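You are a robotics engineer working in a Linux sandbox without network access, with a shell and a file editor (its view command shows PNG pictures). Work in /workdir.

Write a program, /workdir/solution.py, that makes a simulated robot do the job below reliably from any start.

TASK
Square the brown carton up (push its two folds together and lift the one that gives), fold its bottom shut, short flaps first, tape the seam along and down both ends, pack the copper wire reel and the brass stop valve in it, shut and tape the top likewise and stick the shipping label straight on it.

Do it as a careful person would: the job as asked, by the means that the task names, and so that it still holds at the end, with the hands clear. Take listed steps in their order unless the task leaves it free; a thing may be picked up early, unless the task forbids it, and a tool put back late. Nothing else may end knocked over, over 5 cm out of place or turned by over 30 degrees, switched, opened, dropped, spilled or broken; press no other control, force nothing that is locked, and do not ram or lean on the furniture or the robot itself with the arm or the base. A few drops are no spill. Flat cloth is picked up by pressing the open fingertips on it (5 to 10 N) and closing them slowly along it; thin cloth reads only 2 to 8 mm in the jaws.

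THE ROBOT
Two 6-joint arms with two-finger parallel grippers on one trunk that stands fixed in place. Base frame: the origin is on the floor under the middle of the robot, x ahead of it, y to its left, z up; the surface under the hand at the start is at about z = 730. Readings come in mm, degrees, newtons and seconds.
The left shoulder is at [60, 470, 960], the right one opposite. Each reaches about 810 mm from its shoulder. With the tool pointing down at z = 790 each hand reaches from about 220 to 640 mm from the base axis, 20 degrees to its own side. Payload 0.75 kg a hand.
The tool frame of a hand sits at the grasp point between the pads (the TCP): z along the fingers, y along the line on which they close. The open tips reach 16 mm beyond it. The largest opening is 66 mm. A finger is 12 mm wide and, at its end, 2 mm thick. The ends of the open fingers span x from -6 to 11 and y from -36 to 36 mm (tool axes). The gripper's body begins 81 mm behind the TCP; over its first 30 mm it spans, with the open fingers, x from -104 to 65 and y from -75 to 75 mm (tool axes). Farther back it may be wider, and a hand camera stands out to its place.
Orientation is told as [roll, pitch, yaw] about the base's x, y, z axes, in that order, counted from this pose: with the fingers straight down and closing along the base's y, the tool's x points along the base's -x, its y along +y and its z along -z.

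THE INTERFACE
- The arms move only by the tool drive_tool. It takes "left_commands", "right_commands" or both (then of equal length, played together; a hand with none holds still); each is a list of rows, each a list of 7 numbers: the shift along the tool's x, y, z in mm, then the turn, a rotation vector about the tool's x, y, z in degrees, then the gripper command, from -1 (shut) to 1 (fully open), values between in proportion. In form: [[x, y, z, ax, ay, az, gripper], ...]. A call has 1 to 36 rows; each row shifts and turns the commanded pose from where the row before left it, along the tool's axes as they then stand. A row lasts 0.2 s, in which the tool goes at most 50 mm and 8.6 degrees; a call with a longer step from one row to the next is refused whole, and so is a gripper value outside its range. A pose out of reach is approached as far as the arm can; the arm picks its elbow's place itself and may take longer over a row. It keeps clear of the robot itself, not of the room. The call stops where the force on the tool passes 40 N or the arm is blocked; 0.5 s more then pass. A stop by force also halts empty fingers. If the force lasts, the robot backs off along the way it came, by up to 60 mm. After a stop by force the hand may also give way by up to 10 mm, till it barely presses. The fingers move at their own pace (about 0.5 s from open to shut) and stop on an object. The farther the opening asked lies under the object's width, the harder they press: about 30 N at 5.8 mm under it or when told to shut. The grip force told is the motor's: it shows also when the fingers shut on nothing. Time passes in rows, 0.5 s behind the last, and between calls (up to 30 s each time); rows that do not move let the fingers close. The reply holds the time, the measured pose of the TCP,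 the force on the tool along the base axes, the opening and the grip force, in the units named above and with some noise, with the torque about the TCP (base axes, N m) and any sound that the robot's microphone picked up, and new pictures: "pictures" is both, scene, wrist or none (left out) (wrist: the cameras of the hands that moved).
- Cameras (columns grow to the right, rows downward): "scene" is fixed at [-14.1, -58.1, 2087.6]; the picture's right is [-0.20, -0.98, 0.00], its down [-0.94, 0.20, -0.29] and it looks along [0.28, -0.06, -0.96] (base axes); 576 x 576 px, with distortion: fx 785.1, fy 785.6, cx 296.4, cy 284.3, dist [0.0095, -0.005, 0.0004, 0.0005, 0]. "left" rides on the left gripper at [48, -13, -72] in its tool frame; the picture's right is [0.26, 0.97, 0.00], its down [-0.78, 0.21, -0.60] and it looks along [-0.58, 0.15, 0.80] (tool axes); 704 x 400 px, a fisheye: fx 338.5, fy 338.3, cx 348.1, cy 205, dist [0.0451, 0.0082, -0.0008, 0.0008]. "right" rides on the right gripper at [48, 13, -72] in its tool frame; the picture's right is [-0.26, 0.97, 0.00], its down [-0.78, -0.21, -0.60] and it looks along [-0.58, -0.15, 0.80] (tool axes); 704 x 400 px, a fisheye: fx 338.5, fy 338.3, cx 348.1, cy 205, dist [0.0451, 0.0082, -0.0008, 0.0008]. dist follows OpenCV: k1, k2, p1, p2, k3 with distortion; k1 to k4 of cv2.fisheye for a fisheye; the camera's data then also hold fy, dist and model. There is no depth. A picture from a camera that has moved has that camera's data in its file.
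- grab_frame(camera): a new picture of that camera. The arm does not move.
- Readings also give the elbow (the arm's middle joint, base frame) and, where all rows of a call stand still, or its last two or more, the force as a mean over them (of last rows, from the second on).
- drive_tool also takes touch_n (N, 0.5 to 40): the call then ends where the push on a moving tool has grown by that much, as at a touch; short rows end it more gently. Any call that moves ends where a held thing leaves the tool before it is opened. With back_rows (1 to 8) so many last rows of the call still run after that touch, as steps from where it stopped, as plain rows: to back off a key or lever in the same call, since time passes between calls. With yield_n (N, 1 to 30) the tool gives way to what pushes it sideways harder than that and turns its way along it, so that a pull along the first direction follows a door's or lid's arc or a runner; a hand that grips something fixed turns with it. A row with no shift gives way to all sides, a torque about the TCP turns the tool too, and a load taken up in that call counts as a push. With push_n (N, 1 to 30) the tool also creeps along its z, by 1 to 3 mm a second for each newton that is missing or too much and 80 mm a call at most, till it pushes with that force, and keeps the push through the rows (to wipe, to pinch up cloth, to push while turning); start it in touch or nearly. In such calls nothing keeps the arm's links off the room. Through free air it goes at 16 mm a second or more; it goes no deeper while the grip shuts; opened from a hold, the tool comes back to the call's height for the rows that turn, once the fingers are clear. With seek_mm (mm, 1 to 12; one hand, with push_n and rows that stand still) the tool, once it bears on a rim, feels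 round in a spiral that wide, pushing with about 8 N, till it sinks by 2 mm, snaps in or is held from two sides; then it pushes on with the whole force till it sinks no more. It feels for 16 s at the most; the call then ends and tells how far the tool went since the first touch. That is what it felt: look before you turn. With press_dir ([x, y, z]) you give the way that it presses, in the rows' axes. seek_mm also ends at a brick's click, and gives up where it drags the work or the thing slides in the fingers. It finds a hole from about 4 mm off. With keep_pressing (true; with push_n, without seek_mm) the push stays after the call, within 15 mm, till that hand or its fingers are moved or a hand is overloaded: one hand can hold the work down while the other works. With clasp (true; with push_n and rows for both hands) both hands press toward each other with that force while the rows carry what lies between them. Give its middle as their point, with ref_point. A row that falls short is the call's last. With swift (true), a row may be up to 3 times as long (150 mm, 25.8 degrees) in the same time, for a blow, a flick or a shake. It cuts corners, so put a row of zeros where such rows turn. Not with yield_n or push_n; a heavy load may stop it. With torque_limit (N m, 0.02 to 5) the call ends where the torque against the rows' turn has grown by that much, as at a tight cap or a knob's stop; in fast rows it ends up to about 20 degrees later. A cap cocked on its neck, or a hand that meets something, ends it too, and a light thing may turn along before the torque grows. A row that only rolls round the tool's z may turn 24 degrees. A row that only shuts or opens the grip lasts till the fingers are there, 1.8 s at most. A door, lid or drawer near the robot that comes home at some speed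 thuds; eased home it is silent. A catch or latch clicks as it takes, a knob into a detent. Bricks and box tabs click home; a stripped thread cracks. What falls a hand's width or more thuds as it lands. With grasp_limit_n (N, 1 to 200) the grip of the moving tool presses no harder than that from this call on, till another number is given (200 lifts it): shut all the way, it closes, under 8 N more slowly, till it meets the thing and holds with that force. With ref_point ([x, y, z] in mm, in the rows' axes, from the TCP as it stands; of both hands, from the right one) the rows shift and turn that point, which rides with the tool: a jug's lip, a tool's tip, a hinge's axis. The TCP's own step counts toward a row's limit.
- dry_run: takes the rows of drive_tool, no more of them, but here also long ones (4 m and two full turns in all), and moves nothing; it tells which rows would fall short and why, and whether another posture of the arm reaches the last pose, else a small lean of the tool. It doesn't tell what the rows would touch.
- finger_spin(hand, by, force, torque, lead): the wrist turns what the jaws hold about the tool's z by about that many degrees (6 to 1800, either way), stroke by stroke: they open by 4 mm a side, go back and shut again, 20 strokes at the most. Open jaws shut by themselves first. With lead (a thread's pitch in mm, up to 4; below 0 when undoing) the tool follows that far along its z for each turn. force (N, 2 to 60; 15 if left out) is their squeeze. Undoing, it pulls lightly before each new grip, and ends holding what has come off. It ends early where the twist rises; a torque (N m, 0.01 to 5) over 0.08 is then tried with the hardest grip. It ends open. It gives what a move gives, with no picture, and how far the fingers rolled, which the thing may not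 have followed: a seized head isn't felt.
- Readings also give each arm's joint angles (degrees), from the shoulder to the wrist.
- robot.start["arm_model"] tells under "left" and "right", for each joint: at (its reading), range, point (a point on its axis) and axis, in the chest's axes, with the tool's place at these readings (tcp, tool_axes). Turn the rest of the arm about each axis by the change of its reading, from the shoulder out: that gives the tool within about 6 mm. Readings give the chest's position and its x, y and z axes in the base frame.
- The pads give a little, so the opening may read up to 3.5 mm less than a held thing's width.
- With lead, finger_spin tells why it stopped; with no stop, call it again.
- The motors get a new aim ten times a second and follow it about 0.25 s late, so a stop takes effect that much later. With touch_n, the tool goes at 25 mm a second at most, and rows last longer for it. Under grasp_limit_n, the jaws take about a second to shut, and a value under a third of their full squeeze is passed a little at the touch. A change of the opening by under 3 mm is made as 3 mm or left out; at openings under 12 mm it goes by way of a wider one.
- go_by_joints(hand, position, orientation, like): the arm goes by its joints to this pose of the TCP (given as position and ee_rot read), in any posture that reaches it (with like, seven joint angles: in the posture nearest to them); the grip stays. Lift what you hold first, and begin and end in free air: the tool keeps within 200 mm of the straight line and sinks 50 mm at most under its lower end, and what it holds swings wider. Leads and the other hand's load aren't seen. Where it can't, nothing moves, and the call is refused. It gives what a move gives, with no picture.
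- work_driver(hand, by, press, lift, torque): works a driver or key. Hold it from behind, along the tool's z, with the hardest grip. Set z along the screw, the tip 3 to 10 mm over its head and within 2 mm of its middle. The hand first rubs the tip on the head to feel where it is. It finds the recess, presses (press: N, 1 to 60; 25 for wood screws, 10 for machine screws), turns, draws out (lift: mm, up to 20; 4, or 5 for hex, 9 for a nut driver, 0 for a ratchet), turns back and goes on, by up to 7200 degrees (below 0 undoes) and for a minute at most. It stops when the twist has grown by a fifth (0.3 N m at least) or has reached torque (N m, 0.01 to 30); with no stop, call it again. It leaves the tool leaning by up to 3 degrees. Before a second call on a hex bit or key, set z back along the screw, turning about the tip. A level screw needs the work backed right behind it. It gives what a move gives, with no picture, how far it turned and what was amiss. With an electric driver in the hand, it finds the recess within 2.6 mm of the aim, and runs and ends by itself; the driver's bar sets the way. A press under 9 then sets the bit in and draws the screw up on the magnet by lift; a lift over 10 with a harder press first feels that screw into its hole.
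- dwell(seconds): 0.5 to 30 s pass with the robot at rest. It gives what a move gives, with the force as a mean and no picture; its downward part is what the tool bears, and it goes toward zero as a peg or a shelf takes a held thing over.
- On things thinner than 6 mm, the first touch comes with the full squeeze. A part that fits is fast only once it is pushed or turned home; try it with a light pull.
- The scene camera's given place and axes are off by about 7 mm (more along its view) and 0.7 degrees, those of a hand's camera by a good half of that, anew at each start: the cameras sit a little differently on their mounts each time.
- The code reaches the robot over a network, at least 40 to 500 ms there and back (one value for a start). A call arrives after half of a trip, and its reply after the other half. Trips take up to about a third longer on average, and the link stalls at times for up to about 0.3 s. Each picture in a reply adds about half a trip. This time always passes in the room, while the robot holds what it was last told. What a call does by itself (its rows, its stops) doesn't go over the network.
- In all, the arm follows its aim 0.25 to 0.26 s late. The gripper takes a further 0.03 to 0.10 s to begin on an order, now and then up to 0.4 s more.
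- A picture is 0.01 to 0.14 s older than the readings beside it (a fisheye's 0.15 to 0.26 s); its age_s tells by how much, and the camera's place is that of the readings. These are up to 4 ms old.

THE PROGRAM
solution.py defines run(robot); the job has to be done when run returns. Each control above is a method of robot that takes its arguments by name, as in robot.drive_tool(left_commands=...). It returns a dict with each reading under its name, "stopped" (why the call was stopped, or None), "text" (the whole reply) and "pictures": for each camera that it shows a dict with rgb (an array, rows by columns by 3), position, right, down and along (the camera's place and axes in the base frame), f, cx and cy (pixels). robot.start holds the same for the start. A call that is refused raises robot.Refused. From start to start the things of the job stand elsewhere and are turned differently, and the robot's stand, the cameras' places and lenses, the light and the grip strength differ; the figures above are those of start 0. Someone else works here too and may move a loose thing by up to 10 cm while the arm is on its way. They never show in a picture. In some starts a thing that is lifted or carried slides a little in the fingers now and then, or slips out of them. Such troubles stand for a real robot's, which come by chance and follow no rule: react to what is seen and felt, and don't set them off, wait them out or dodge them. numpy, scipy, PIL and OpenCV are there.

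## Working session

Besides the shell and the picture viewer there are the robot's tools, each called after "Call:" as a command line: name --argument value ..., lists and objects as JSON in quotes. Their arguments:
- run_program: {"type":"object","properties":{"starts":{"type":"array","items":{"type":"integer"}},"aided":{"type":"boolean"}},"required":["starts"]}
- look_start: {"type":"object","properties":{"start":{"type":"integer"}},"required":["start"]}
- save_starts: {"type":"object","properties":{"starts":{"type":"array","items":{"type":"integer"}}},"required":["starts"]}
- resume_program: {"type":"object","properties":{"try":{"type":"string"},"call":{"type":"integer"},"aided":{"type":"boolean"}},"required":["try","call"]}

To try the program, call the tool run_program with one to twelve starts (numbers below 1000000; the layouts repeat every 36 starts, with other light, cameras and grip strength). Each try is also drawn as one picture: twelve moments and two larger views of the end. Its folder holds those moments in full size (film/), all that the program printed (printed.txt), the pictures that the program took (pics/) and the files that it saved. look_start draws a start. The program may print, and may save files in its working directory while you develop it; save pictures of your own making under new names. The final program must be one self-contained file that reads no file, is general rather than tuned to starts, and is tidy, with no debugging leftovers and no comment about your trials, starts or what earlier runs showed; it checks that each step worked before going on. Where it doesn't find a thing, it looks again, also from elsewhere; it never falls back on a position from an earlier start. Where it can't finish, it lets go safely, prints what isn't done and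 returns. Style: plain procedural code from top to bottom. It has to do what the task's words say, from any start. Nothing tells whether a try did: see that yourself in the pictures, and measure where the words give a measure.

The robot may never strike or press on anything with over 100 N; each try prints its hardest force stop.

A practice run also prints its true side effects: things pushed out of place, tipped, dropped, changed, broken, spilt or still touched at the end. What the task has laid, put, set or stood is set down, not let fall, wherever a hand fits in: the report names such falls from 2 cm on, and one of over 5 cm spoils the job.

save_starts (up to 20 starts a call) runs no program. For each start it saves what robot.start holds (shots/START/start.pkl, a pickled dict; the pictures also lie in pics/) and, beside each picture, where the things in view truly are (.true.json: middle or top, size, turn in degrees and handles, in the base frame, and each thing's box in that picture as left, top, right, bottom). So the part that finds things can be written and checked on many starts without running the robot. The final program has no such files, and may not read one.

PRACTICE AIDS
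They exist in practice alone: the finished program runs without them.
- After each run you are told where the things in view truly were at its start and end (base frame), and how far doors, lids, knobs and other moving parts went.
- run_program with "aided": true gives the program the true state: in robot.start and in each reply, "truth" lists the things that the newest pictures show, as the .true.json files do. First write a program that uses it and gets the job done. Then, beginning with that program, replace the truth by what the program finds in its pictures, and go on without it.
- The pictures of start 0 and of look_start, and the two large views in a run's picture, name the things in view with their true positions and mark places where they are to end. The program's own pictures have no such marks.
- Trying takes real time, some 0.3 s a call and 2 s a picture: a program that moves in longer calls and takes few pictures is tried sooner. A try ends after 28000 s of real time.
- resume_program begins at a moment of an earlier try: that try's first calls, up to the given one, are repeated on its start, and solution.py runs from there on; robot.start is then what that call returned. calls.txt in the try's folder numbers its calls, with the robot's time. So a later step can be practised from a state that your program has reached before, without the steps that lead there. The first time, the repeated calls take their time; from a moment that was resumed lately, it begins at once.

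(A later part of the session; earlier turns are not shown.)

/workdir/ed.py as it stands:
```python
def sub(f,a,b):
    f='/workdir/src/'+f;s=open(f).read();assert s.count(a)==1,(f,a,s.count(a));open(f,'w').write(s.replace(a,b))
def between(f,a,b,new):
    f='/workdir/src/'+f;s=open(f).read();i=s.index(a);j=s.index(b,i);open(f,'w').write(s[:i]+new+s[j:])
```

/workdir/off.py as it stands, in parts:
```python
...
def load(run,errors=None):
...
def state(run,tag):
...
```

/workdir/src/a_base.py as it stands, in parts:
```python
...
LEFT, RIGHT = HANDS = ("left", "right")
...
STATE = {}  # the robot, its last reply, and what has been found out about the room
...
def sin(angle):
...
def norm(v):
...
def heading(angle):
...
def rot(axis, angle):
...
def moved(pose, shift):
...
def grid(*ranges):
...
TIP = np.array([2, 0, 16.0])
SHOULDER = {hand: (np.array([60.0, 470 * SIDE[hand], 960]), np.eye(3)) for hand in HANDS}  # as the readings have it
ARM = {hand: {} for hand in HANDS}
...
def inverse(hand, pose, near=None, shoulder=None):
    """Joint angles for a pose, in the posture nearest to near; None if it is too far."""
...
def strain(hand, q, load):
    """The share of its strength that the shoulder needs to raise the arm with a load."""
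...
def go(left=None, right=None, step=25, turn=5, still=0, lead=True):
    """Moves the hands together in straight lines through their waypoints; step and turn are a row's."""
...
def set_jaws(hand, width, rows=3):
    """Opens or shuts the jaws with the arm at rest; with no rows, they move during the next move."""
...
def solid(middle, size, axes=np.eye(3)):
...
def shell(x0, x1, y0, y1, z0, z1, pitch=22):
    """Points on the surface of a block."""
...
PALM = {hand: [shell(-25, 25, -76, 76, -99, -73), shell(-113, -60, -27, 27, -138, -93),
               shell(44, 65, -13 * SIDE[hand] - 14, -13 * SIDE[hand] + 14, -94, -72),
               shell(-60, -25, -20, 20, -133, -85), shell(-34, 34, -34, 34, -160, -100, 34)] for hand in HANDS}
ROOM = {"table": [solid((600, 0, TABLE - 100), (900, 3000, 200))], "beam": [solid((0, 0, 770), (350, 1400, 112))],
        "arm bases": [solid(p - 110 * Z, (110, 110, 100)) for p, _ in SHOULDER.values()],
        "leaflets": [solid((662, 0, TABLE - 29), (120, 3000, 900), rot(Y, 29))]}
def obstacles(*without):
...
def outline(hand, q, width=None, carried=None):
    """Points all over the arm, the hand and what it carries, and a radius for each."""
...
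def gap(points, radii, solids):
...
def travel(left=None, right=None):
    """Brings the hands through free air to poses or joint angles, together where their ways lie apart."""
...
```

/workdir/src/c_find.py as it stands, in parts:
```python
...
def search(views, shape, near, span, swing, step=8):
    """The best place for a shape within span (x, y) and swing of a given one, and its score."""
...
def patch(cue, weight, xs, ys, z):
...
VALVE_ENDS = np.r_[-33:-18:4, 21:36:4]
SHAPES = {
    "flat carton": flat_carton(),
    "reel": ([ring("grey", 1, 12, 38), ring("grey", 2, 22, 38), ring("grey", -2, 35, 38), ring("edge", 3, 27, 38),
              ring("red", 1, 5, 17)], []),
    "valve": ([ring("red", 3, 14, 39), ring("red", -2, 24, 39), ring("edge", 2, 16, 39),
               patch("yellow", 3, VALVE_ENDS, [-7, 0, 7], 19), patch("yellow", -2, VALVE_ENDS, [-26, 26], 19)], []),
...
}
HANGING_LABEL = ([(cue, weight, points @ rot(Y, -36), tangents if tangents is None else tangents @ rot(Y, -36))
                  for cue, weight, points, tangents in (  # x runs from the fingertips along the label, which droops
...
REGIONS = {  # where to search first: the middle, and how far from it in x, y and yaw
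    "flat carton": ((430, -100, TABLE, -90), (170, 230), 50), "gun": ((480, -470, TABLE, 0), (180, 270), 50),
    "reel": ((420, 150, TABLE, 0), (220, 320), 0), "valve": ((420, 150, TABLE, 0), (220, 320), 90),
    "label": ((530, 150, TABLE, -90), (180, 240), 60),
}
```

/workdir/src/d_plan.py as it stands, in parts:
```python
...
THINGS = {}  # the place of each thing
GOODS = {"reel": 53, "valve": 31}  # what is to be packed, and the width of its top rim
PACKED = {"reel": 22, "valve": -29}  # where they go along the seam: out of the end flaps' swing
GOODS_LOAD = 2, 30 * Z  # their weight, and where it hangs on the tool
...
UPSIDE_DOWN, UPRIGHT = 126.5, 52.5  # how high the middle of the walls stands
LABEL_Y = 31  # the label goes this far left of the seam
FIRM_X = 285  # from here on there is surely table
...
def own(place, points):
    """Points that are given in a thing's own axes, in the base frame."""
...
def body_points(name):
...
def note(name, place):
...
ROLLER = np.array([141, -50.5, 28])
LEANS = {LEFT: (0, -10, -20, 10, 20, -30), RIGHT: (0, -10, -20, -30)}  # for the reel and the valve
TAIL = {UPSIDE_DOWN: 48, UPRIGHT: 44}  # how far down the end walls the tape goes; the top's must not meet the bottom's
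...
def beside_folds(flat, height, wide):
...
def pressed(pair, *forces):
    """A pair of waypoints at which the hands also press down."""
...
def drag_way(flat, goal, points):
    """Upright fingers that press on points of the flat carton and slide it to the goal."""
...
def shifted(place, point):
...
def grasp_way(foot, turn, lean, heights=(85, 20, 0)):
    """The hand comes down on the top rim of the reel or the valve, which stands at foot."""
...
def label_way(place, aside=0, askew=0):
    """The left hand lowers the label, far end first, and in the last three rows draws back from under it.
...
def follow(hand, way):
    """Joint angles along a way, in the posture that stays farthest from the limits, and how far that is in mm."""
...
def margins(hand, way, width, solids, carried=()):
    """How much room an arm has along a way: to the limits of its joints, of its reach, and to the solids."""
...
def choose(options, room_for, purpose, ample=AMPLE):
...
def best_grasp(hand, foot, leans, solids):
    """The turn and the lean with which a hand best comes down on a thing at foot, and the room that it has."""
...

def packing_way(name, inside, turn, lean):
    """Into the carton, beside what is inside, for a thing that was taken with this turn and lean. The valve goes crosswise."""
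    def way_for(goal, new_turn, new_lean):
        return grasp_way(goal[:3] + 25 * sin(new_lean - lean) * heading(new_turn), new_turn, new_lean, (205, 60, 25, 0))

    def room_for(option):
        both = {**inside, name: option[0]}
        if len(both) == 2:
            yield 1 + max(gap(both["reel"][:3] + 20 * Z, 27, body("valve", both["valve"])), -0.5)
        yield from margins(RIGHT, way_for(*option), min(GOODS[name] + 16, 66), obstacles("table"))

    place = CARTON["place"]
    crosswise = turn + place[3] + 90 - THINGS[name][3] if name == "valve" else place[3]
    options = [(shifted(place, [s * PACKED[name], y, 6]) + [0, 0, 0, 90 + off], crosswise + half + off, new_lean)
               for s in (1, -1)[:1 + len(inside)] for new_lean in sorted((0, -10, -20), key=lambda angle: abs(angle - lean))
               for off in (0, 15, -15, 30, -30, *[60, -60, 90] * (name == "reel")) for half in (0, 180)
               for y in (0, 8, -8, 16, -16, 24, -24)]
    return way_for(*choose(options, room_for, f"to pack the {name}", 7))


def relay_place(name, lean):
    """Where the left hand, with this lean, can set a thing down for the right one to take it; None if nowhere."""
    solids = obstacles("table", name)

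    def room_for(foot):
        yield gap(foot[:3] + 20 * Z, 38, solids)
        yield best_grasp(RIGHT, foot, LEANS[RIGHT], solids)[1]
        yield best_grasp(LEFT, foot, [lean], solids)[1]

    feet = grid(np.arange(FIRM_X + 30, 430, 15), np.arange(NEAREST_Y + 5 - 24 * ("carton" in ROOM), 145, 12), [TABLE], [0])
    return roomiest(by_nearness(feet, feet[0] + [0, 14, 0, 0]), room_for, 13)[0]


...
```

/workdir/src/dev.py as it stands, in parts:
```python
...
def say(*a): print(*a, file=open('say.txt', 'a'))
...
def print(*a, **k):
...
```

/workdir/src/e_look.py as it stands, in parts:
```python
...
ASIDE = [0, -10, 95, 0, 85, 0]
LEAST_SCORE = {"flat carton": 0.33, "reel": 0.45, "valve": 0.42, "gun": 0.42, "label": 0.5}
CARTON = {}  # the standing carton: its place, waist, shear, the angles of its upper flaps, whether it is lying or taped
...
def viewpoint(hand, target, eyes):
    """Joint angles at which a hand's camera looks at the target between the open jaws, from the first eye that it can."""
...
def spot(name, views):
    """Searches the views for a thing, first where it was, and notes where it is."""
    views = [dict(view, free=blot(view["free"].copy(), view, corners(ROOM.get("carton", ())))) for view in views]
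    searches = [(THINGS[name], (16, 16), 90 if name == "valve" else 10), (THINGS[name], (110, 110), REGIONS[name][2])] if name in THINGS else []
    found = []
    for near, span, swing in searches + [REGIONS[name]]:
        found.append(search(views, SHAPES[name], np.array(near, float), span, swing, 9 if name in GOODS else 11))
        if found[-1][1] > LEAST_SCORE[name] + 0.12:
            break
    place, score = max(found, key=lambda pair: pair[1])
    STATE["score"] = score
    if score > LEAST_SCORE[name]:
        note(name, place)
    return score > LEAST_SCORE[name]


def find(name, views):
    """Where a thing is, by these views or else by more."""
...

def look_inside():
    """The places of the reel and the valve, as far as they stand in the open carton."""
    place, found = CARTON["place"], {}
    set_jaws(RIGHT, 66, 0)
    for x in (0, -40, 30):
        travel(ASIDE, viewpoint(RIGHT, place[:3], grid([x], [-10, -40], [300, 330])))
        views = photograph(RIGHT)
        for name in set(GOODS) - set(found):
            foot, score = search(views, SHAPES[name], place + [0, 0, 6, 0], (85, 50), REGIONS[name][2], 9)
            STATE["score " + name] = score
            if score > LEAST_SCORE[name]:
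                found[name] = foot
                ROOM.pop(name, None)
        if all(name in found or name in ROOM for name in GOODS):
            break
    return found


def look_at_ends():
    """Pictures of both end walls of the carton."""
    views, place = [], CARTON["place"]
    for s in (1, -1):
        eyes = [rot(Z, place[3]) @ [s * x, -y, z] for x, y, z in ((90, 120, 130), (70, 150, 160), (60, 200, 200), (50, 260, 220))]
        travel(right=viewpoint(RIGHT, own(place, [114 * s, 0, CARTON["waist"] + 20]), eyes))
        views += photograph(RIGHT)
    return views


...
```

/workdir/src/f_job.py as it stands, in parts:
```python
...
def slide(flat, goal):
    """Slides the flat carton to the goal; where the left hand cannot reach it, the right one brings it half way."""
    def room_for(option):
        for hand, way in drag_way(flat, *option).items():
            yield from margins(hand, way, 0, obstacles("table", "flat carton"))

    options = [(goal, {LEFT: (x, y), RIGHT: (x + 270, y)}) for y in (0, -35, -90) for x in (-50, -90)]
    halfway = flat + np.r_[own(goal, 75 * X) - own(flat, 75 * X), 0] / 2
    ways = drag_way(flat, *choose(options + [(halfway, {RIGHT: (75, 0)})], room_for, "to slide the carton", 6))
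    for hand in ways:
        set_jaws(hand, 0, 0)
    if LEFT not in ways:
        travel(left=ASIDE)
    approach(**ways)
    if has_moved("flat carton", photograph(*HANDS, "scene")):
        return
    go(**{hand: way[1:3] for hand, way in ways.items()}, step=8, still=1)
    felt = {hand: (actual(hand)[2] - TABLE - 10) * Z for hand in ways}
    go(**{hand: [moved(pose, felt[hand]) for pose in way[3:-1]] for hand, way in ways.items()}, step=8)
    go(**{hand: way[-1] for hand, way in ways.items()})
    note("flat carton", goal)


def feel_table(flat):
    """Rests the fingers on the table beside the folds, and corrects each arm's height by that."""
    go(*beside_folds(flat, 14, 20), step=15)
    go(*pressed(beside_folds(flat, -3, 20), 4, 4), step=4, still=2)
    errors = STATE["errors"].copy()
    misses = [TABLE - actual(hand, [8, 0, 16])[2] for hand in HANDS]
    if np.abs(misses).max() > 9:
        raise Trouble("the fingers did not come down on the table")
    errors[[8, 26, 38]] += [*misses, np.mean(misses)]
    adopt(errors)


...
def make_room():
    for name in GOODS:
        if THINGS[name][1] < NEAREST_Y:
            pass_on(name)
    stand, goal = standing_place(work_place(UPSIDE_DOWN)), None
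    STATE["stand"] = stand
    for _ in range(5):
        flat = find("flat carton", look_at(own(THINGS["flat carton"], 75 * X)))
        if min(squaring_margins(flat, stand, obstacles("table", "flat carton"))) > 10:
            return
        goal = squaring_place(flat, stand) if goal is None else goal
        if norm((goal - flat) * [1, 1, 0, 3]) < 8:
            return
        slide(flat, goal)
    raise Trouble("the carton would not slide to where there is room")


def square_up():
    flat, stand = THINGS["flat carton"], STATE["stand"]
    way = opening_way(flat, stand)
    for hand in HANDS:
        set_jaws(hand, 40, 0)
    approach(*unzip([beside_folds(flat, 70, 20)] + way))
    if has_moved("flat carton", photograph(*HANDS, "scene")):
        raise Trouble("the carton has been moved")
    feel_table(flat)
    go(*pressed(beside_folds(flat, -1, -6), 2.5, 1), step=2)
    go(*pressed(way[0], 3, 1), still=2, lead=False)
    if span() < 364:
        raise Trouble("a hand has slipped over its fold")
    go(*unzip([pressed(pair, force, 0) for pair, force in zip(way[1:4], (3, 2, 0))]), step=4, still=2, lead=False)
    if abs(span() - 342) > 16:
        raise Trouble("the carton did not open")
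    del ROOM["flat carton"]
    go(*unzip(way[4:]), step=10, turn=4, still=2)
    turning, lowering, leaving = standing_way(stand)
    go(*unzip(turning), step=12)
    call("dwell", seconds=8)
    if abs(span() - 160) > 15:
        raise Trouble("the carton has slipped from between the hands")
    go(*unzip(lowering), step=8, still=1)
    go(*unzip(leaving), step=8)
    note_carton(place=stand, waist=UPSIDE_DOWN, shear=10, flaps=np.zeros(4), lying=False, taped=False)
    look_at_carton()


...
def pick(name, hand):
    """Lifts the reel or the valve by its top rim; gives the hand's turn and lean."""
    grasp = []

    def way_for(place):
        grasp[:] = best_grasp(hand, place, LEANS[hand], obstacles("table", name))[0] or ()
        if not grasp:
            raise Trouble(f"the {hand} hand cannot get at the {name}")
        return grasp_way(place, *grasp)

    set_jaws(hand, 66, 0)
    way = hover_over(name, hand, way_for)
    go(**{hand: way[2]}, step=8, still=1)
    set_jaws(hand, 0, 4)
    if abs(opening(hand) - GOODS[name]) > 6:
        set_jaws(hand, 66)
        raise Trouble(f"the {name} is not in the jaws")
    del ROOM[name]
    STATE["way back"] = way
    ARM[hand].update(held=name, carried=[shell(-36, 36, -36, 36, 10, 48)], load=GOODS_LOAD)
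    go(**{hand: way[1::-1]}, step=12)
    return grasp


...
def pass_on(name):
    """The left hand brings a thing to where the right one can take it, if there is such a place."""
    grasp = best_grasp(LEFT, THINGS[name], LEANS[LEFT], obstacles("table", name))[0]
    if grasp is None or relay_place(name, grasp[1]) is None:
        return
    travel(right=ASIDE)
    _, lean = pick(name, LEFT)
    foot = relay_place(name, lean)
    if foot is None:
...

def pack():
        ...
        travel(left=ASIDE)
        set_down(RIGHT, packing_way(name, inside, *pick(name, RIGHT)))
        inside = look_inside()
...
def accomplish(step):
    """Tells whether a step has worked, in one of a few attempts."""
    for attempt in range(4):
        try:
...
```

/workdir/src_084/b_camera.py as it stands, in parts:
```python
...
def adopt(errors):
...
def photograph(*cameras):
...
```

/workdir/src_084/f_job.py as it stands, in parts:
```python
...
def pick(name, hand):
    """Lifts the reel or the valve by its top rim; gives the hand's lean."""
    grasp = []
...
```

```bash
cd /workdir && export OMP_NUM_THREADS=1 OPENBLAS_NUM_THREADS=1; grep -h feel_table runs/0[89]*/say.txt | sed 's/.*\[/[/' | tr '\n' ' '; cat > t37.py <<'E'
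exec(open('/workdir/off.py').read())
d=state('094_start5','6');adopt(STATE['errors'])
foot=np.array([499,131,730,-90.]);note('valve',foot);ROOM.pop('reel')
print(best_grasp(LEFT,foot,LEANS[LEFT],obstacles('table','valve')),THINGS['label'])
for lean in (0,-10,-20,10,20,-30,30):
    print(f'lean {lean:4d}',end=' ')
    for turn in range(0,360,15):
        way=grasp_way(foot,turn,lean);q=inverse(LEFT,way[-1])
        m=-1 if q is None else min(500*(0.985-strain(LEFT,q,GOODS_LOAD)),*margins(LEFT,way,66,obstacles('table','valve')))
        print(f'{m:3.0f}' if m>0 else '  .',end='')
    print()
E
python3 t37.py; python3 t27.py 094_start5 label 212 222 left
```

```text
[-2.6, -1.0] [0.6, 0.7] [-0.6, -0.2] [2.1, 0.8] [2.0, 0.9] [2.0, 0.8] [1.9, 0.6] [-1.1, 0.4] [0.6, 0.2] [0.4, 0.3] [-1.5, -0.9] [1.2, 1.4] ((np.float64(10.324336725939482), -30), np.float64(5.384933345489004)) [567.5 139.7 730.  -88.8]
lean    0   3  2  .  .  .  .  .  .  .  .  .  2  2  2  .  .  .  .  .  .  .  .  .  2
lean  -10   3  1  1  .  .  .  .  .  .  .  .  1  1  1  .  .  .  .  .  .  .  .  1  1
lean  -20   6  0  .  .  .  .  .  .  .  .  .  .  .  .  .  .  .  .  .  .  .  .  .  .
lean   10   .  .  .  .  .  .  .  .  .  .  1  1  3  1  1  .  .  .  .  .  .  .  .  .
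lean   20   .  .  .  .  .  .  .  .  .  .  .  .  6  0  .  .  .  .  .  .  .  .  .  .
lean  -30  10  3  .  .  .  .  .  .  .  .  .  .  .  .  .  .  .  .  .  .  .  .  .  .
lean   30   .  .  .  .  .  .  .  .  .  .  .  .  9  3  .  .  .  .  .  .  .  .  .  .
212 drive_tool 627.5 l[ 394.  461. 1099.] F[1. 0. 1.] w65.6 ([565.0, 136.0, 805.0], -89.0, 0)  
213 drive_tool 631.8 l[486. 139. 856.] F[-5.  5.  1.] w65.6 ([565.0, 136.0, 805.0], -89.0, 0)  
214 grab_frame None ([565.0, 136.0, 805.0], -89.0, 0)  
215 drive_tool 634.0 l[487. 139. 857.] F[-2.  2.  2.] w65.6 ([565.0, 136.0, 805.0], -89.0, 0)  
216 drive_tool 636.2 l[488. 144. 790.] F[ 0. -1.  3.] w65.6 ([565.0, 136.0, 805.0], -89.0, 0)  
217 grab_frame None ([565.0, 136.0, 805.0], -89.0, 0)  
218 drive_tool 638.5 l[488. 145. 771.] F[-4.  3.  4.] w65.6 ([565.0, 136.0, 805.0], -89.0, 0)  
219 drive_tool 640.3 l[489. 144. 771.] F[-5.  3.  5.] w30.7 ([565.0, 136.0, 805.0], -89.0, 0)  
220 drive_tool 642.8 l[489. 140. 853.] F[ 1. -2. -7.] w30.7 ([568.0, 136.0, 817.0], -89.0, 0)  
221 drive_tool 646.5 l[316.  80. 861.] F[ 5. -7. -6.] w30.7 ([565.0, 136.0, 805.0], -89.0, 0)  
222 drive_tool 648.3 l[319.  82. 798.] F[ 1. -1.  0.] w30.7 ([565.0, 136.0, 805.0], -89.0, 0)  
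```

```bash
cd /workdir && export OMP_NUM_THREADS=1 OPENBLAS_NUM_THREADS=1; cat t11.py | head -40; cat truths.py | head -20; cat > t38.py <<'E'
exec(open('/workdir/off.py').read())
for s in range(36):
    T={}
    for f in glob.glob(f'/workdir/shots/{s}/pics/*scene.true.json'):
        j=json.load(open(f));T.update({t['name']:t for t in (j if isinstance(j,list) else j.get('things'))})
    if not T: continue
    P=lambda n:np.r_[T[n]['centre'][:2],730,T[n]['yaw']]
    try:
        L=[solid(own(P('shipping label'),(0,0,40)),(76,114,200),rot(Z,P('shipping label')[3]))]
        print(s,[round(gap(own(P(m),np.vstack(body_points(n))),0,L)) for n,m in (('reel','copper wire reel'),('valve','brass stop valve'))],end='; ')
    except KeyError as e: print(s,e,end='; ')
E
python3 t38.py
```

```text
exec(open('t8.py').read().split('if __name__')[0])
np.set_printoptions(precision=0)
def relay(name):
    g,m=best_grasp(LEFT,THINGS[name],LEANS[LEFT],obstacles('table',name));o=f" {name[0]}{THINGS[name][:2]} L{g and g[1]} m{m:.0f}"
    f=relay_place(name,g[1]);note(name,f);return o+f">{f[:2]}m{STATE['margin']:.0f}"
for s in map(int,sys.argv[1:]):
    setup(s);t0=time.time();o=f'{s:2}';ROOM.pop('carton',0)
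    try:
        for name in('reel','valve'):
            if THINGS[name][1]<NEAREST_Y: o+=relay(name)
        W=work_place(UPSIDE_DOWN);o+=f" W{STATE['margin']:.0f}";S=standing_place(W);o+=f" S{STATE['margin']:.0f}"
        F=squaring_place(THINGS['flat carton'],S);o+=f" F{STATE['margin']:.0f}";del ROOM['flat carton']
        P=packing_place(W);o+=f" P{P[[0,1,3]]}{STATE['margin']:.0f}"
        note_carton(place=P,waist=UPRIGHT,shear=0,flaps=np.array([0,0,-26.,-26]),lying=False)
        for name in sorted(("reel", "valve"), key=lambda name: norm(THINGS[name][:3] - SHOULDER[RIGHT][0])):
            g,m=best_grasp(RIGHT,THINGS[name],LEANS[RIGHT],obstacles('table',name));o+=f" |"
            if m<10:
                o+=relay(name);g,m=best_grasp(RIGHT,THINGS[name],LEANS[RIGHT],obstacles('table',name))
            o+=f" R{g[1]} m{m:.0f}";del ROOM[name]
    except Exception as e: o+=f' {e}'
    print(o,f"{time.time()-t0:.0f}s",flush=True)
import json,pickle,sys
def truth(s):
    out={}
    for c in ['scene','left','right']:
        d=json.load(open(f'/workdir/shots/{s}/pics/000_{c}.true.json'))
        for t in d['things']:
            out.setdefault(t['name'],t)
    if 'brown carton' not in out:
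        import numpy as np
        w=out.get('brown carton back wall') or out['brown carton left wall'];ax=-np.array(w['axis']);u=np.array([ax[1],-ax[0],0])
        c=np.array(w['pivot'])-(260 if 'back' in w['name'] else 40)*u
        out['brown carton']=dict(name='brown carton',centre=[c[0],c[1],732.],size=[220,101,4],yaw=float(np.degrees(np.arctan2(u[1],u[0]))),tilt=0)
    return out
if __name__=='__main__':
    names={}
    for s in range(36):
        T=truth(s)
        st=pickle.load(open(f'/workdir/shots/{s}/start.pkl','rb'))
        print('--',s, st['left_position'],st['right_position'],st['chest position'], st['pictures']['scene']['position'])
        for n in T:
0 [150, 57]; 1 [156, 42]; 2 [47, 94]; 3 [125, 8]; 4 [116, 40]; 5 [170, -3]; 6 [121, 38]; 7 [64, 162]; 8 [42, 119]; 9 [62, 90]; 10 [127, 62]; 11 [140, 42]; 12 [77, 71]; 13 [128, 52]; 14 [4, 128]; 15 [177, 137]; 16 [35, 136]; 17 [154, 152]; 18 [49, 179]; 19 [106, 137]; 20 [23, 132]; 21 [24, 96]; 22 [78, 67]; 23 [69, 49]; 24 [111, 28]; 25 [177, 88]; 26 [27, 100]; 27 [89, 38]; 28 [119, 4]; 29 [67, 48]; 30 [82, 167]; 31 [112, 49]; 32 [45, 70]; 33 [130, 64]; 34 [44, 62]; 35 [159, 127]; 
```

```bash
cd /workdir && export OMP_NUM_THREADS=1 OPENBLAS_NUM_THREADS=1; grep -h "stick_label\|peel_label" runs/09*/say.txt | cut -c1-200; cat > t39.py <<'E'
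exec(open('/workdir/off.py').read())
d=state('094_start5','10');adopt(STATE['errors'])
for LABEL_Y in (31,25,20,10,0):
    w=label_way(CARTON['place']);run,slack=follow(LEFT,w)
    print(LABEL_Y,slack,[round(gap(*[a[:-36-48] if 0 else a for a in outline(LEFT,q,0,[])],ROOM['carton'])) for q in run],[round(gap(*outline(LEFT,q,0,[]),ROOM['beam'])) for q in run],[round(gap(np.vstack(PALM[LEFT])@p[1].T+p[0],0,ROOM['carton'])) for p in w], max(norm(p[0]-200*p[1][:,2]-SHOULDER[LEFT][0]) for p in w))
E
python3 t39.py
```

```text
!! the label is not where it was [('peel_label', 1811), ('hover_over', 1625)]
   stick_label #671 [-0.5, 6.5, 0.0, 3.4] sc 0.79 true [390.0, -118.0, 835.0] -79.0
   peel_label #366 [2.2, 0.0] sc 0.68
   stick_label #384 [4.0, 0.0, 0.0, 0.0] sc 0.80 true [400.0, -116.0, 835.0] -83.0
   peel_label #346 [1.0, 1.3] sc 0.66
   stick_label #362 [3.0, 1.0, 0.0, 0.0] sc 0.81 true [398.0, -119.0, 835.0] -83.0
   peel_label #397 [1.4, 2.6] sc 0.70
   stick_label #413 [3.5, 8.0, 0.0, 1.1] sc 0.82 true [395.0, -119.0, 835.0] -83.0
   peel_label #431 [3.1, 1.7] sc 0.72
   stick_label #447 [3.5, 8.5, 0.0, -1.1] sc 0.81 true [426.0, -89.0, 835.0] -86.0
31 37.0327337062937 [70, 29, 20, 17, 18, 8, 2, 9, 11, 64] [111, 78, 72, 59, 48, 43, 42, 42, 19, 52] [70, 29, 20, 17, 18, 18, 15, 19, 38, 64] 565.2315927906399
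25 31.06367993958895 [70, 28, 20, 17, 18, 8, 2, 9, 11, 64] [111, 79, 73, 60, 49, 44, 42, 43, 20, 53] [70, 28, 20, 17, 18, 18, 15, 19, 36, 64] 571.1769928559592
20 25.72319130546049 [70, 28, 20, 17, 18, 8, 2, 9, 11, 64] [112, 79, 73, 61, 49, 44, 42, 43, 21, 53] [70, 28, 20, 17, 18, 18, 13, 19, 34, 64] 576.132357681306
10 13.680885754312214 [70, 28, 20, 17, 18, 8, 2, 9, 11, 64] [111, 80, 74, 62, 50, 46, 42, 45, 22, 54] [70, 28, 20, 17, 18, 15, 11, 17, 32, 64] 586.0453620380491
0 -1.335349087814052 [70, 28, 20, 17, 18, 8, 2, 9, 11, 64] [108, 81, 75, 63, 52, 47, 43, 46, 23, 54] [70, 28, 20, 17, 18, 15, 11, 16, 28, 64] 595.9612732092546
```

```bash
cd /workdir && export OMP_NUM_THREADS=1 OPENBLAS_NUM_THREADS=1; cp -r src src_094; cat > e40.py <<'E'
from ed import *
sub('d_plan.py','''PACKED = {"reel": 22, "valve": -29}  # where they go along the seam: out of the end flaps' swing''',
'''PACKED = {"reel": (22, 38), "valve": (17, 26)}  # how far from the carton's middle they go: out of the end flaps' swing''')
sub('d_plan.py','LABEL_Y = 31','LABEL_Y = 26')
sub('d_plan.py','RIGHT: (0, -10, -20, -30)}','RIGHT: (-20, -10, 0, -30)}')
between('d_plan.py','def packing_way(','def relay_place(','''def lifting_shift(name, hand, way):
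    """How far aside a thing is to be lifted, so that it clears what overhangs it."""
    points, solids = own(THINGS[name], np.vstack(body_points(name))), obstacles("table", name)

    def room_for(shift):
        yield from (30 + gap(points + shift + height * Z, 0, solids) for height in (20, 50, 80))
        yield from (38 + margin for margin in margins(hand, [moved(pose, shift) for pose in way[:2]], GOODS[name], solids))

    return choose([0 * X, *20 * heading(np.arange(0, 360, 45))], room_for, f"to lift the {name}", 39)


def packing_way(name, inside, lean):
    """Into the carton, diagonally across from what is inside. The hand keeps its lean as far as it can: the thing tilts with it."""
    def way_for(goal, turn, new_lean):
        return grasp_way(goal[:3] + 25 * sin(new_lean - lean) * heading(turn), turn, new_lean, (205, 60, 25, 0))

    place = CARTON["place"]
    goals = [shifted(place, [*corner * PACKED[name], 6]) for corner in grid([1, -1], [1, -1])]
    for foot in inside.values():
        goals = [max(goals, key=lambda goal: norm(goal[:2] - foot[:2]))]
    options = [(goal, place[3] + turn, lean + change) for change in (0, 10, -10) for goal in goals for turn in range(0, 360, 15)]
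    return way_for(*choose(options, lambda option: (
        margin + 3 for margin in margins(RIGHT, way_for(*option), min(GOODS[name] + 16, 66), obstacles("table"))), f"to pack the {name}", 9))


''')
sub('f_job.py','''    """Lifts the reel or the valve by its top rim; gives the hand's turn and lean."""''','''    """Lifts the reel or the valve by its top rim; gives the hand's lean."""''')
sub('f_job.py','''    del ROOM[name]
    STATE["way back"] = way
    ARM[hand].update(held=name, carried=[shell(-36, 36, -36, 36, 10, 48)], load=GOODS_LOAD)
    go(**{hand: way[1::-1]}, step=12)
    return grasp
''','''    shift = lifting_shift(name, hand, way)
    del ROOM[name]
    STATE["way back"] = way
    ARM[hand].update(held=name, carried=[shell(-36, 36, -36, 36, 10, 48)], load=GOODS_LOAD)
    go(**{hand: [moved(pose, shift) for pose in way[1::-1]]}, step=12)
    return grasp[1]
''')
sub('f_job.py','_, lean = pick(name, LEFT)','lean = pick(name, LEFT)')
sub('f_job.py','packing_way(name, inside, *pick(name, RIGHT))','packing_way(name, inside, pick(name, RIGHT))')
sub('f_job.py','pressed(beside_folds(flat, -3, 20), 4, 4)','pressed(beside_folds(flat, -3, 20), 4, 1)')
sub('f_job.py','pressed(beside_folds(flat, -1, -6), 2.5, 1)','pressed(beside_folds(flat, -1, -6), 2.5, 0)')
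sub('f_job.py','''    halfway = flat + np.r_[own(goal, 75 * X) - own(flat, 75 * X), 0] / 2
    ways = drag_way(flat, *choose(options + [(halfway, {RIGHT: (75, 0)})], room_for, "to slide the carton", 6))''',
'''    shift = np.r_[own(goal, 75 * X) - own(flat, 75 * X), 0]
    partway = flat + shift * np.clip(50 / (norm(shift) + 1), 0.5, 1)
    ways = drag_way(flat, *choose(options + [(partway, {RIGHT: (75, 0)})], room_for, "to slide the carton", 6))''')
sub('f_job.py','the right one brings it half way.','the right one brings it part of the way.')
sub('f_job.py','''    for _ in range(5):
        flat = find(''','''    for _ in range(7):
        flat = find(''')
sub('f_job.py','for attempt in range(4):','for attempt in range(5):')
sub('e_look.py','"flat carton": 0.33','"flat carton": 0.27')
sub('e_look.py','''found[-1][1] > LEAST_SCORE[name] + 0.12''','''found[-1][1] > max(LEAST_SCORE[name] + 0.12, 0.45)''')
between('e_look.py','def look_inside(','def look_at_ends(','''def look_inside():
    """The places of the reel and the valve, as far as they stand or lie in the open carton."""
    place, found = CARTON["place"], {}
    set_jaws(RIGHT, 66, 0)
    for x in (0, -40, 30):
        travel(ASIDE, viewpoint(RIGHT, place[:3], grid([x], [-10, -40], [300, 330])))
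        views = photograph(RIGHT)
        for name in set(GOODS) - set(found):
            for shape, swing, least in (TOPPLED[name], 180, 0.72), (SHAPES[name], REGIONS[name][2], LEAST_SCORE[name] + 0.06):
                foot, score = search(views, shape, place + [0, 0, 6, 0], (85, 55), swing, 9)
                STATE["score " + name] = score
                if score > least:
                    found[name] = foot
                    ROOM.pop(name, None)
        if all(name in found or name in ROOM for name in GOODS):
            break
    return found


''')
sub('c_find.py','HANGING_LABEL = (','''TOPPLED = {  # the goods on their sides
    "reel": ([patch(cue, 1, [-10, 0, 10], [-13, 13], 40) for cue in ("red", "yellow")], []),
    "valve": (SHAPES["valve"][0][3:] + [patch("red", -3, VALVE_ENDS, [0], 19), patch("red", 2, [-8, 0, 8], [22], 24)], []),
}
HANGING_LABEL = (''')
E
python3 e40.py; cat > t40.py <<'E'
exec(open('/workdir/off.py').read())
for run in ('094_start7','094_start8','094_start5','094_start6','093_start0','093_start4'):
    d=state(run,'6');V,_=load(run,d['STATE']['errors']);P=CARTON['place']
    import re
    idx=[int(x) for x in re.findall(r'look_inside #(\d+)',open(f'runs/{run}/say.txt').read())]
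    for v in V:
        if v['camera']=='right' and any(v['index']+k in idx for k in (0,2,4)) and abs(v['pose'][0][2]-1040)<40 and norm(v['pose'][0][:2]-P[:2])<70:
            o=f"{run} {v['index']}"
            for n,m in (('reel','copper wire reel'),('valve','brass stop valve')):
                t=v['truth'][m];ins=norm(np.array(t['centre'][:2])-P[:2])<110;o+=f" | {n} {'in' if ins else '--'} tilt {t['tilt']}"
                for sh,sw in ((TOPPLED[n],180),(SHAPES[n],REGIONS[n][2])):
                    f,s=search([v],sh,P+[0,0,6,0],(85,55),sw,9);o+=f" {s:.2f}"+(f"({norm(f[:2]-t['centre'][:2]):.0f})" if ins else '')
            print(o,flush=True)
E
python3 t40.py
```

```text
094_start7 193 | reel -- tilt 0 0.17 0.16 | valve -- tilt 0 0.23 0.17
094_start7 231 | reel -- tilt 0 0.59 0.14 | valve in tilt 91 0.88(7) 0.42(3)
094_start7 261 | reel in tilt 90 0.90(1) 0.26(11) | valve in tilt 91 0.89(6) 0.44(71)
094_start7 263 | reel in tilt 90 0.89(3) 0.27(17) | valve in tilt 91 0.89(7) 0.44(5)
094_start7 265 | reel in tilt 90 0.90(1) 0.25(8) | valve in tilt 91 0.89(6) 0.47(70)
094_start7 303 | reel in tilt 90 0.90(1) 0.28(11) | valve in tilt 91 0.89(6) 0.45(69)
094_start7 305 | reel in tilt 90 0.89(2) 0.24(15) | valve in tilt 91 0.89(5) 0.47(71)
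094_start7 307 | reel in tilt 90 0.90(1) 0.26(10) | valve in tilt 91 0.89(5) 0.45(71)
094_start7 431 | reel in tilt 90 0.90(1) 0.28(11) | valve in tilt 91 0.89(6) 0.46(69)
094_start7 433 | reel in tilt 90 0.89(2) 0.26(17) | valve in tilt 91 0.89(7) 0.43(5)
094_start7 435 | reel in tilt 90 0.90(1) 0.29(11) | valve in tilt 91 0.89(5) 0.48(69)
094_start8 281 | reel -- tilt 0 0.15 0.17 | valve -- tilt 0 0.13 0.08
094_start8 297 | reel -- tilt 0 0.54 0.12 | valve in tilt 91 0.88(8) 0.42(4)
094_start8 299 | reel -- tilt 0 0.54 0.12 | valve in tilt 91 0.88(9) 0.44(4)
094_start8 358 | reel -- tilt 0 0.55 0.14 | valve in tilt 91 0.88(9) 0.42(4)
094_start8 360 | reel -- tilt 0 0.55 0.13 | valve in tilt 91 0.88(10) 0.45(6)
094_start8 390 | reel in tilt 41 0.79(24) 0.37(3) | valve in tilt 91 0.75(8) 0.42(2)
094_start8 392 | reel in tilt 41 0.84(17) 0.36(7) | valve in tilt 91 0.80(10) 0.42(38)
094_start8 394 | reel in tilt 41 0.77(22) 0.41(6) | valve in tilt 91 0.77(5) 0.42(3)
094_start5 195 | reel -- tilt 0 0.08 0.15 | valve -- tilt 0 0.09 0.07
094_start5 211 | reel in tilt 5 0.06(92) 0.69(3) | valve -- tilt 0 0.06 0.10
094_start5 270 | reel in tilt 5 0.07(102) 0.70(2) | valve -- tilt 0 0.06 0.09
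094_start5 300 | reel in tilt 5 0.58(83) 0.70(3) | valve in tilt 5 0.54(26) 0.76(4)
094_start6 271 | reel -- tilt 0 0.31 0.16 | valve -- tilt 0 0.35 0.27
094_start6 287 | reel -- tilt 0 0.60 0.19 | valve in tilt 4 0.61(16) 0.85(4)
094_start6 317 | reel in tilt 5 0.59(61) 0.69(6) | valve in tilt 4 0.77(11) 0.84(4)
093_start0 207 | reel -- tilt 0 0.11 0.15 | valve -- tilt 0 0.15 0.09
093_start0 265 | reel in tilt 5 0.61(62) 0.70(3) | valve in tilt 0 0.73(21) 0.74(4)
093_start4 209 | reel -- tilt 0 0.17 0.15 | valve -- tilt 0 0.27 0.22
093_start4 253 | reel in tilt 6 0.66(51) 0.66(2) | valve in tilt 4 0.62(18) 0.85(4)
```

```bash
cd /workdir && export OMP_NUM_THREADS=1 OPENBLAS_NUM_THREADS=1; sed -i 's/(TOPPLED\[name\], 180, 0.72)/(TOPPLED[name], 180, 0.77)/' src/e_look.py; cat > t30.py <<'E'
exec(open('/workdir/off.py').read())
d=state('094_start7','6');adopt(STATE['errors']);P=CARTON['place']
note('valve',np.array([499,185,730,-90.]));print(lifting_shift('valve',LEFT,grasp_way(THINGS['valve'],10,-30)))
note('valve',np.array([470,187,730,-90.]));print(lifting_shift('valve',LEFT,grasp_way(THINGS['valve'],10,-30)))
print(lifting_shift('reel',LEFT,grasp_way(THINGS['reel'],10,0)))
del ROOM['reel'],ROOM['valve']
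loc=lambda w:((w[-1][0]+w[-1][1]@TIP-P[:3])@rot(Z,P[3]))[:2].round()
ln=lambda w:round(np.degrees(np.arccos(-w[-1][1][2,2])))
for lean in (0,-10,-20,-30):
  for a,b in (('reel','valve'),('valve','reel')):
    t=time.time()
    w=packing_way(a,{},lean);f=np.r_[(w[-1][0]+w[-1][1]@TIP)[:2],736,0];print(lean,a,loc(w),ln(w),round(STATE['margin']),end=': ')
    for l2 in (0,-10,-20,-30):
        w=packing_way(b,{a:f},l2);print('  ',loc(w),ln(w),round(STATE['margin']),end=';')
    print(round(time.time()-t))
E
python3 t30.py; cat sm.py
```

```text
[-20.   0.  -0.]
[-20.   0.  -0.]
[0. 0. 0.]
0 reel [-22. -34.] 10 5:    [14. 23.] 10 6;   [14. 23.] 20 9;   [17. 26.] 20 9;   [20. 29.] 20 9;2
0 valve [ 17. -22.] 10 8:    [-22.  38.] 0 4;   [-22.  34.] 20 9;   [-22.  38.] 20 9;   [-22.  42.] 20 9;2
-10 reel [20. 34.] 20 9:    [-17. -22.] 10 8;   [-15. -22.] 20 9;   [-17. -26.] 20 9;   [-19. -30.] 20 9;2
-10 valve [14. 23.] 20 9:    [-22. -34.] 10 5;   [-20. -34.] 20 9;   [-22. -38.] 20 9;   [-22. -38.] 30 9;2
-20 reel [22. 38.] 20 9:    [-17. -22.] 10 8;   [-15. -22.] 20 9;   [-17. -26.] 20 9;   [-19. -30.] 20 9;1
-20 valve [17. 26.] 20 9:    [-22. -34.] 10 5;   [-20. -34.] 20 9;   [-22. -38.] 20 9;   [-22. -38.] 30 9;1
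-30 reel [22. 38.] 30 9:    [-17. -22.] 10 8;   [-15. -22.] 20 9;   [-17. -26.] 20 9;   [-19. -30.] 20 9;1
-30 valve [20. 29.] 20 9:    [-22. -34.] 10 5;   [-20. -34.] 20 9;   [-22. -38.] 20 9;   [-22. -38.] 30 9;1
"""sm.py RUN [-v]: short report of all starts of a run"""
import sys,glob,re
for d in sorted(glob.glob(f'/workdir/runs/{sys.argv[1]}*')):
    L=open(d+'/say.txt').read().split('\n');print('#####',d[14:]);step=''
    for k,l in enumerate(L):
        if l.startswith('=='):
            step=l
            if l.split()[1].isdigit(): step_no=l.split()[1]
            continue
        e=re.search(r'err \[([^\]]*)\]',l);v=e and [abs(float(x)) for x in e[1].split(',')];big=e and (max(v[:2])>8.5 or 'reel' not in l and v[2]>(20 if 'valve' in l else 2))
        if 'held thing left' in l and step_no in '27' or l.startswith('!! moved') and (step_no in '279'): continue
        odd='look_inside' in l and '{}' not in l or 'False' in l or l.startswith(('ERR','FAIL','!!')) or 'stopped' in l or 'reach' in l or 'thud' in l or 'stick_label' in l or 'blocked' in l
        if big or odd or '-v' in sys.argv or any(x.startswith(('ERR','FAIL')) for x in L[k+1:k+3]):
            l=l.replace('np.float64','');print((step+'\n' if step else '')+l[:210]);step=''
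    print('   end:',[l for l in L if l.startswith('==')][-1])
```

```bash
cd /workdir && python3 mk.py most=4
```

```text
(no output)
```

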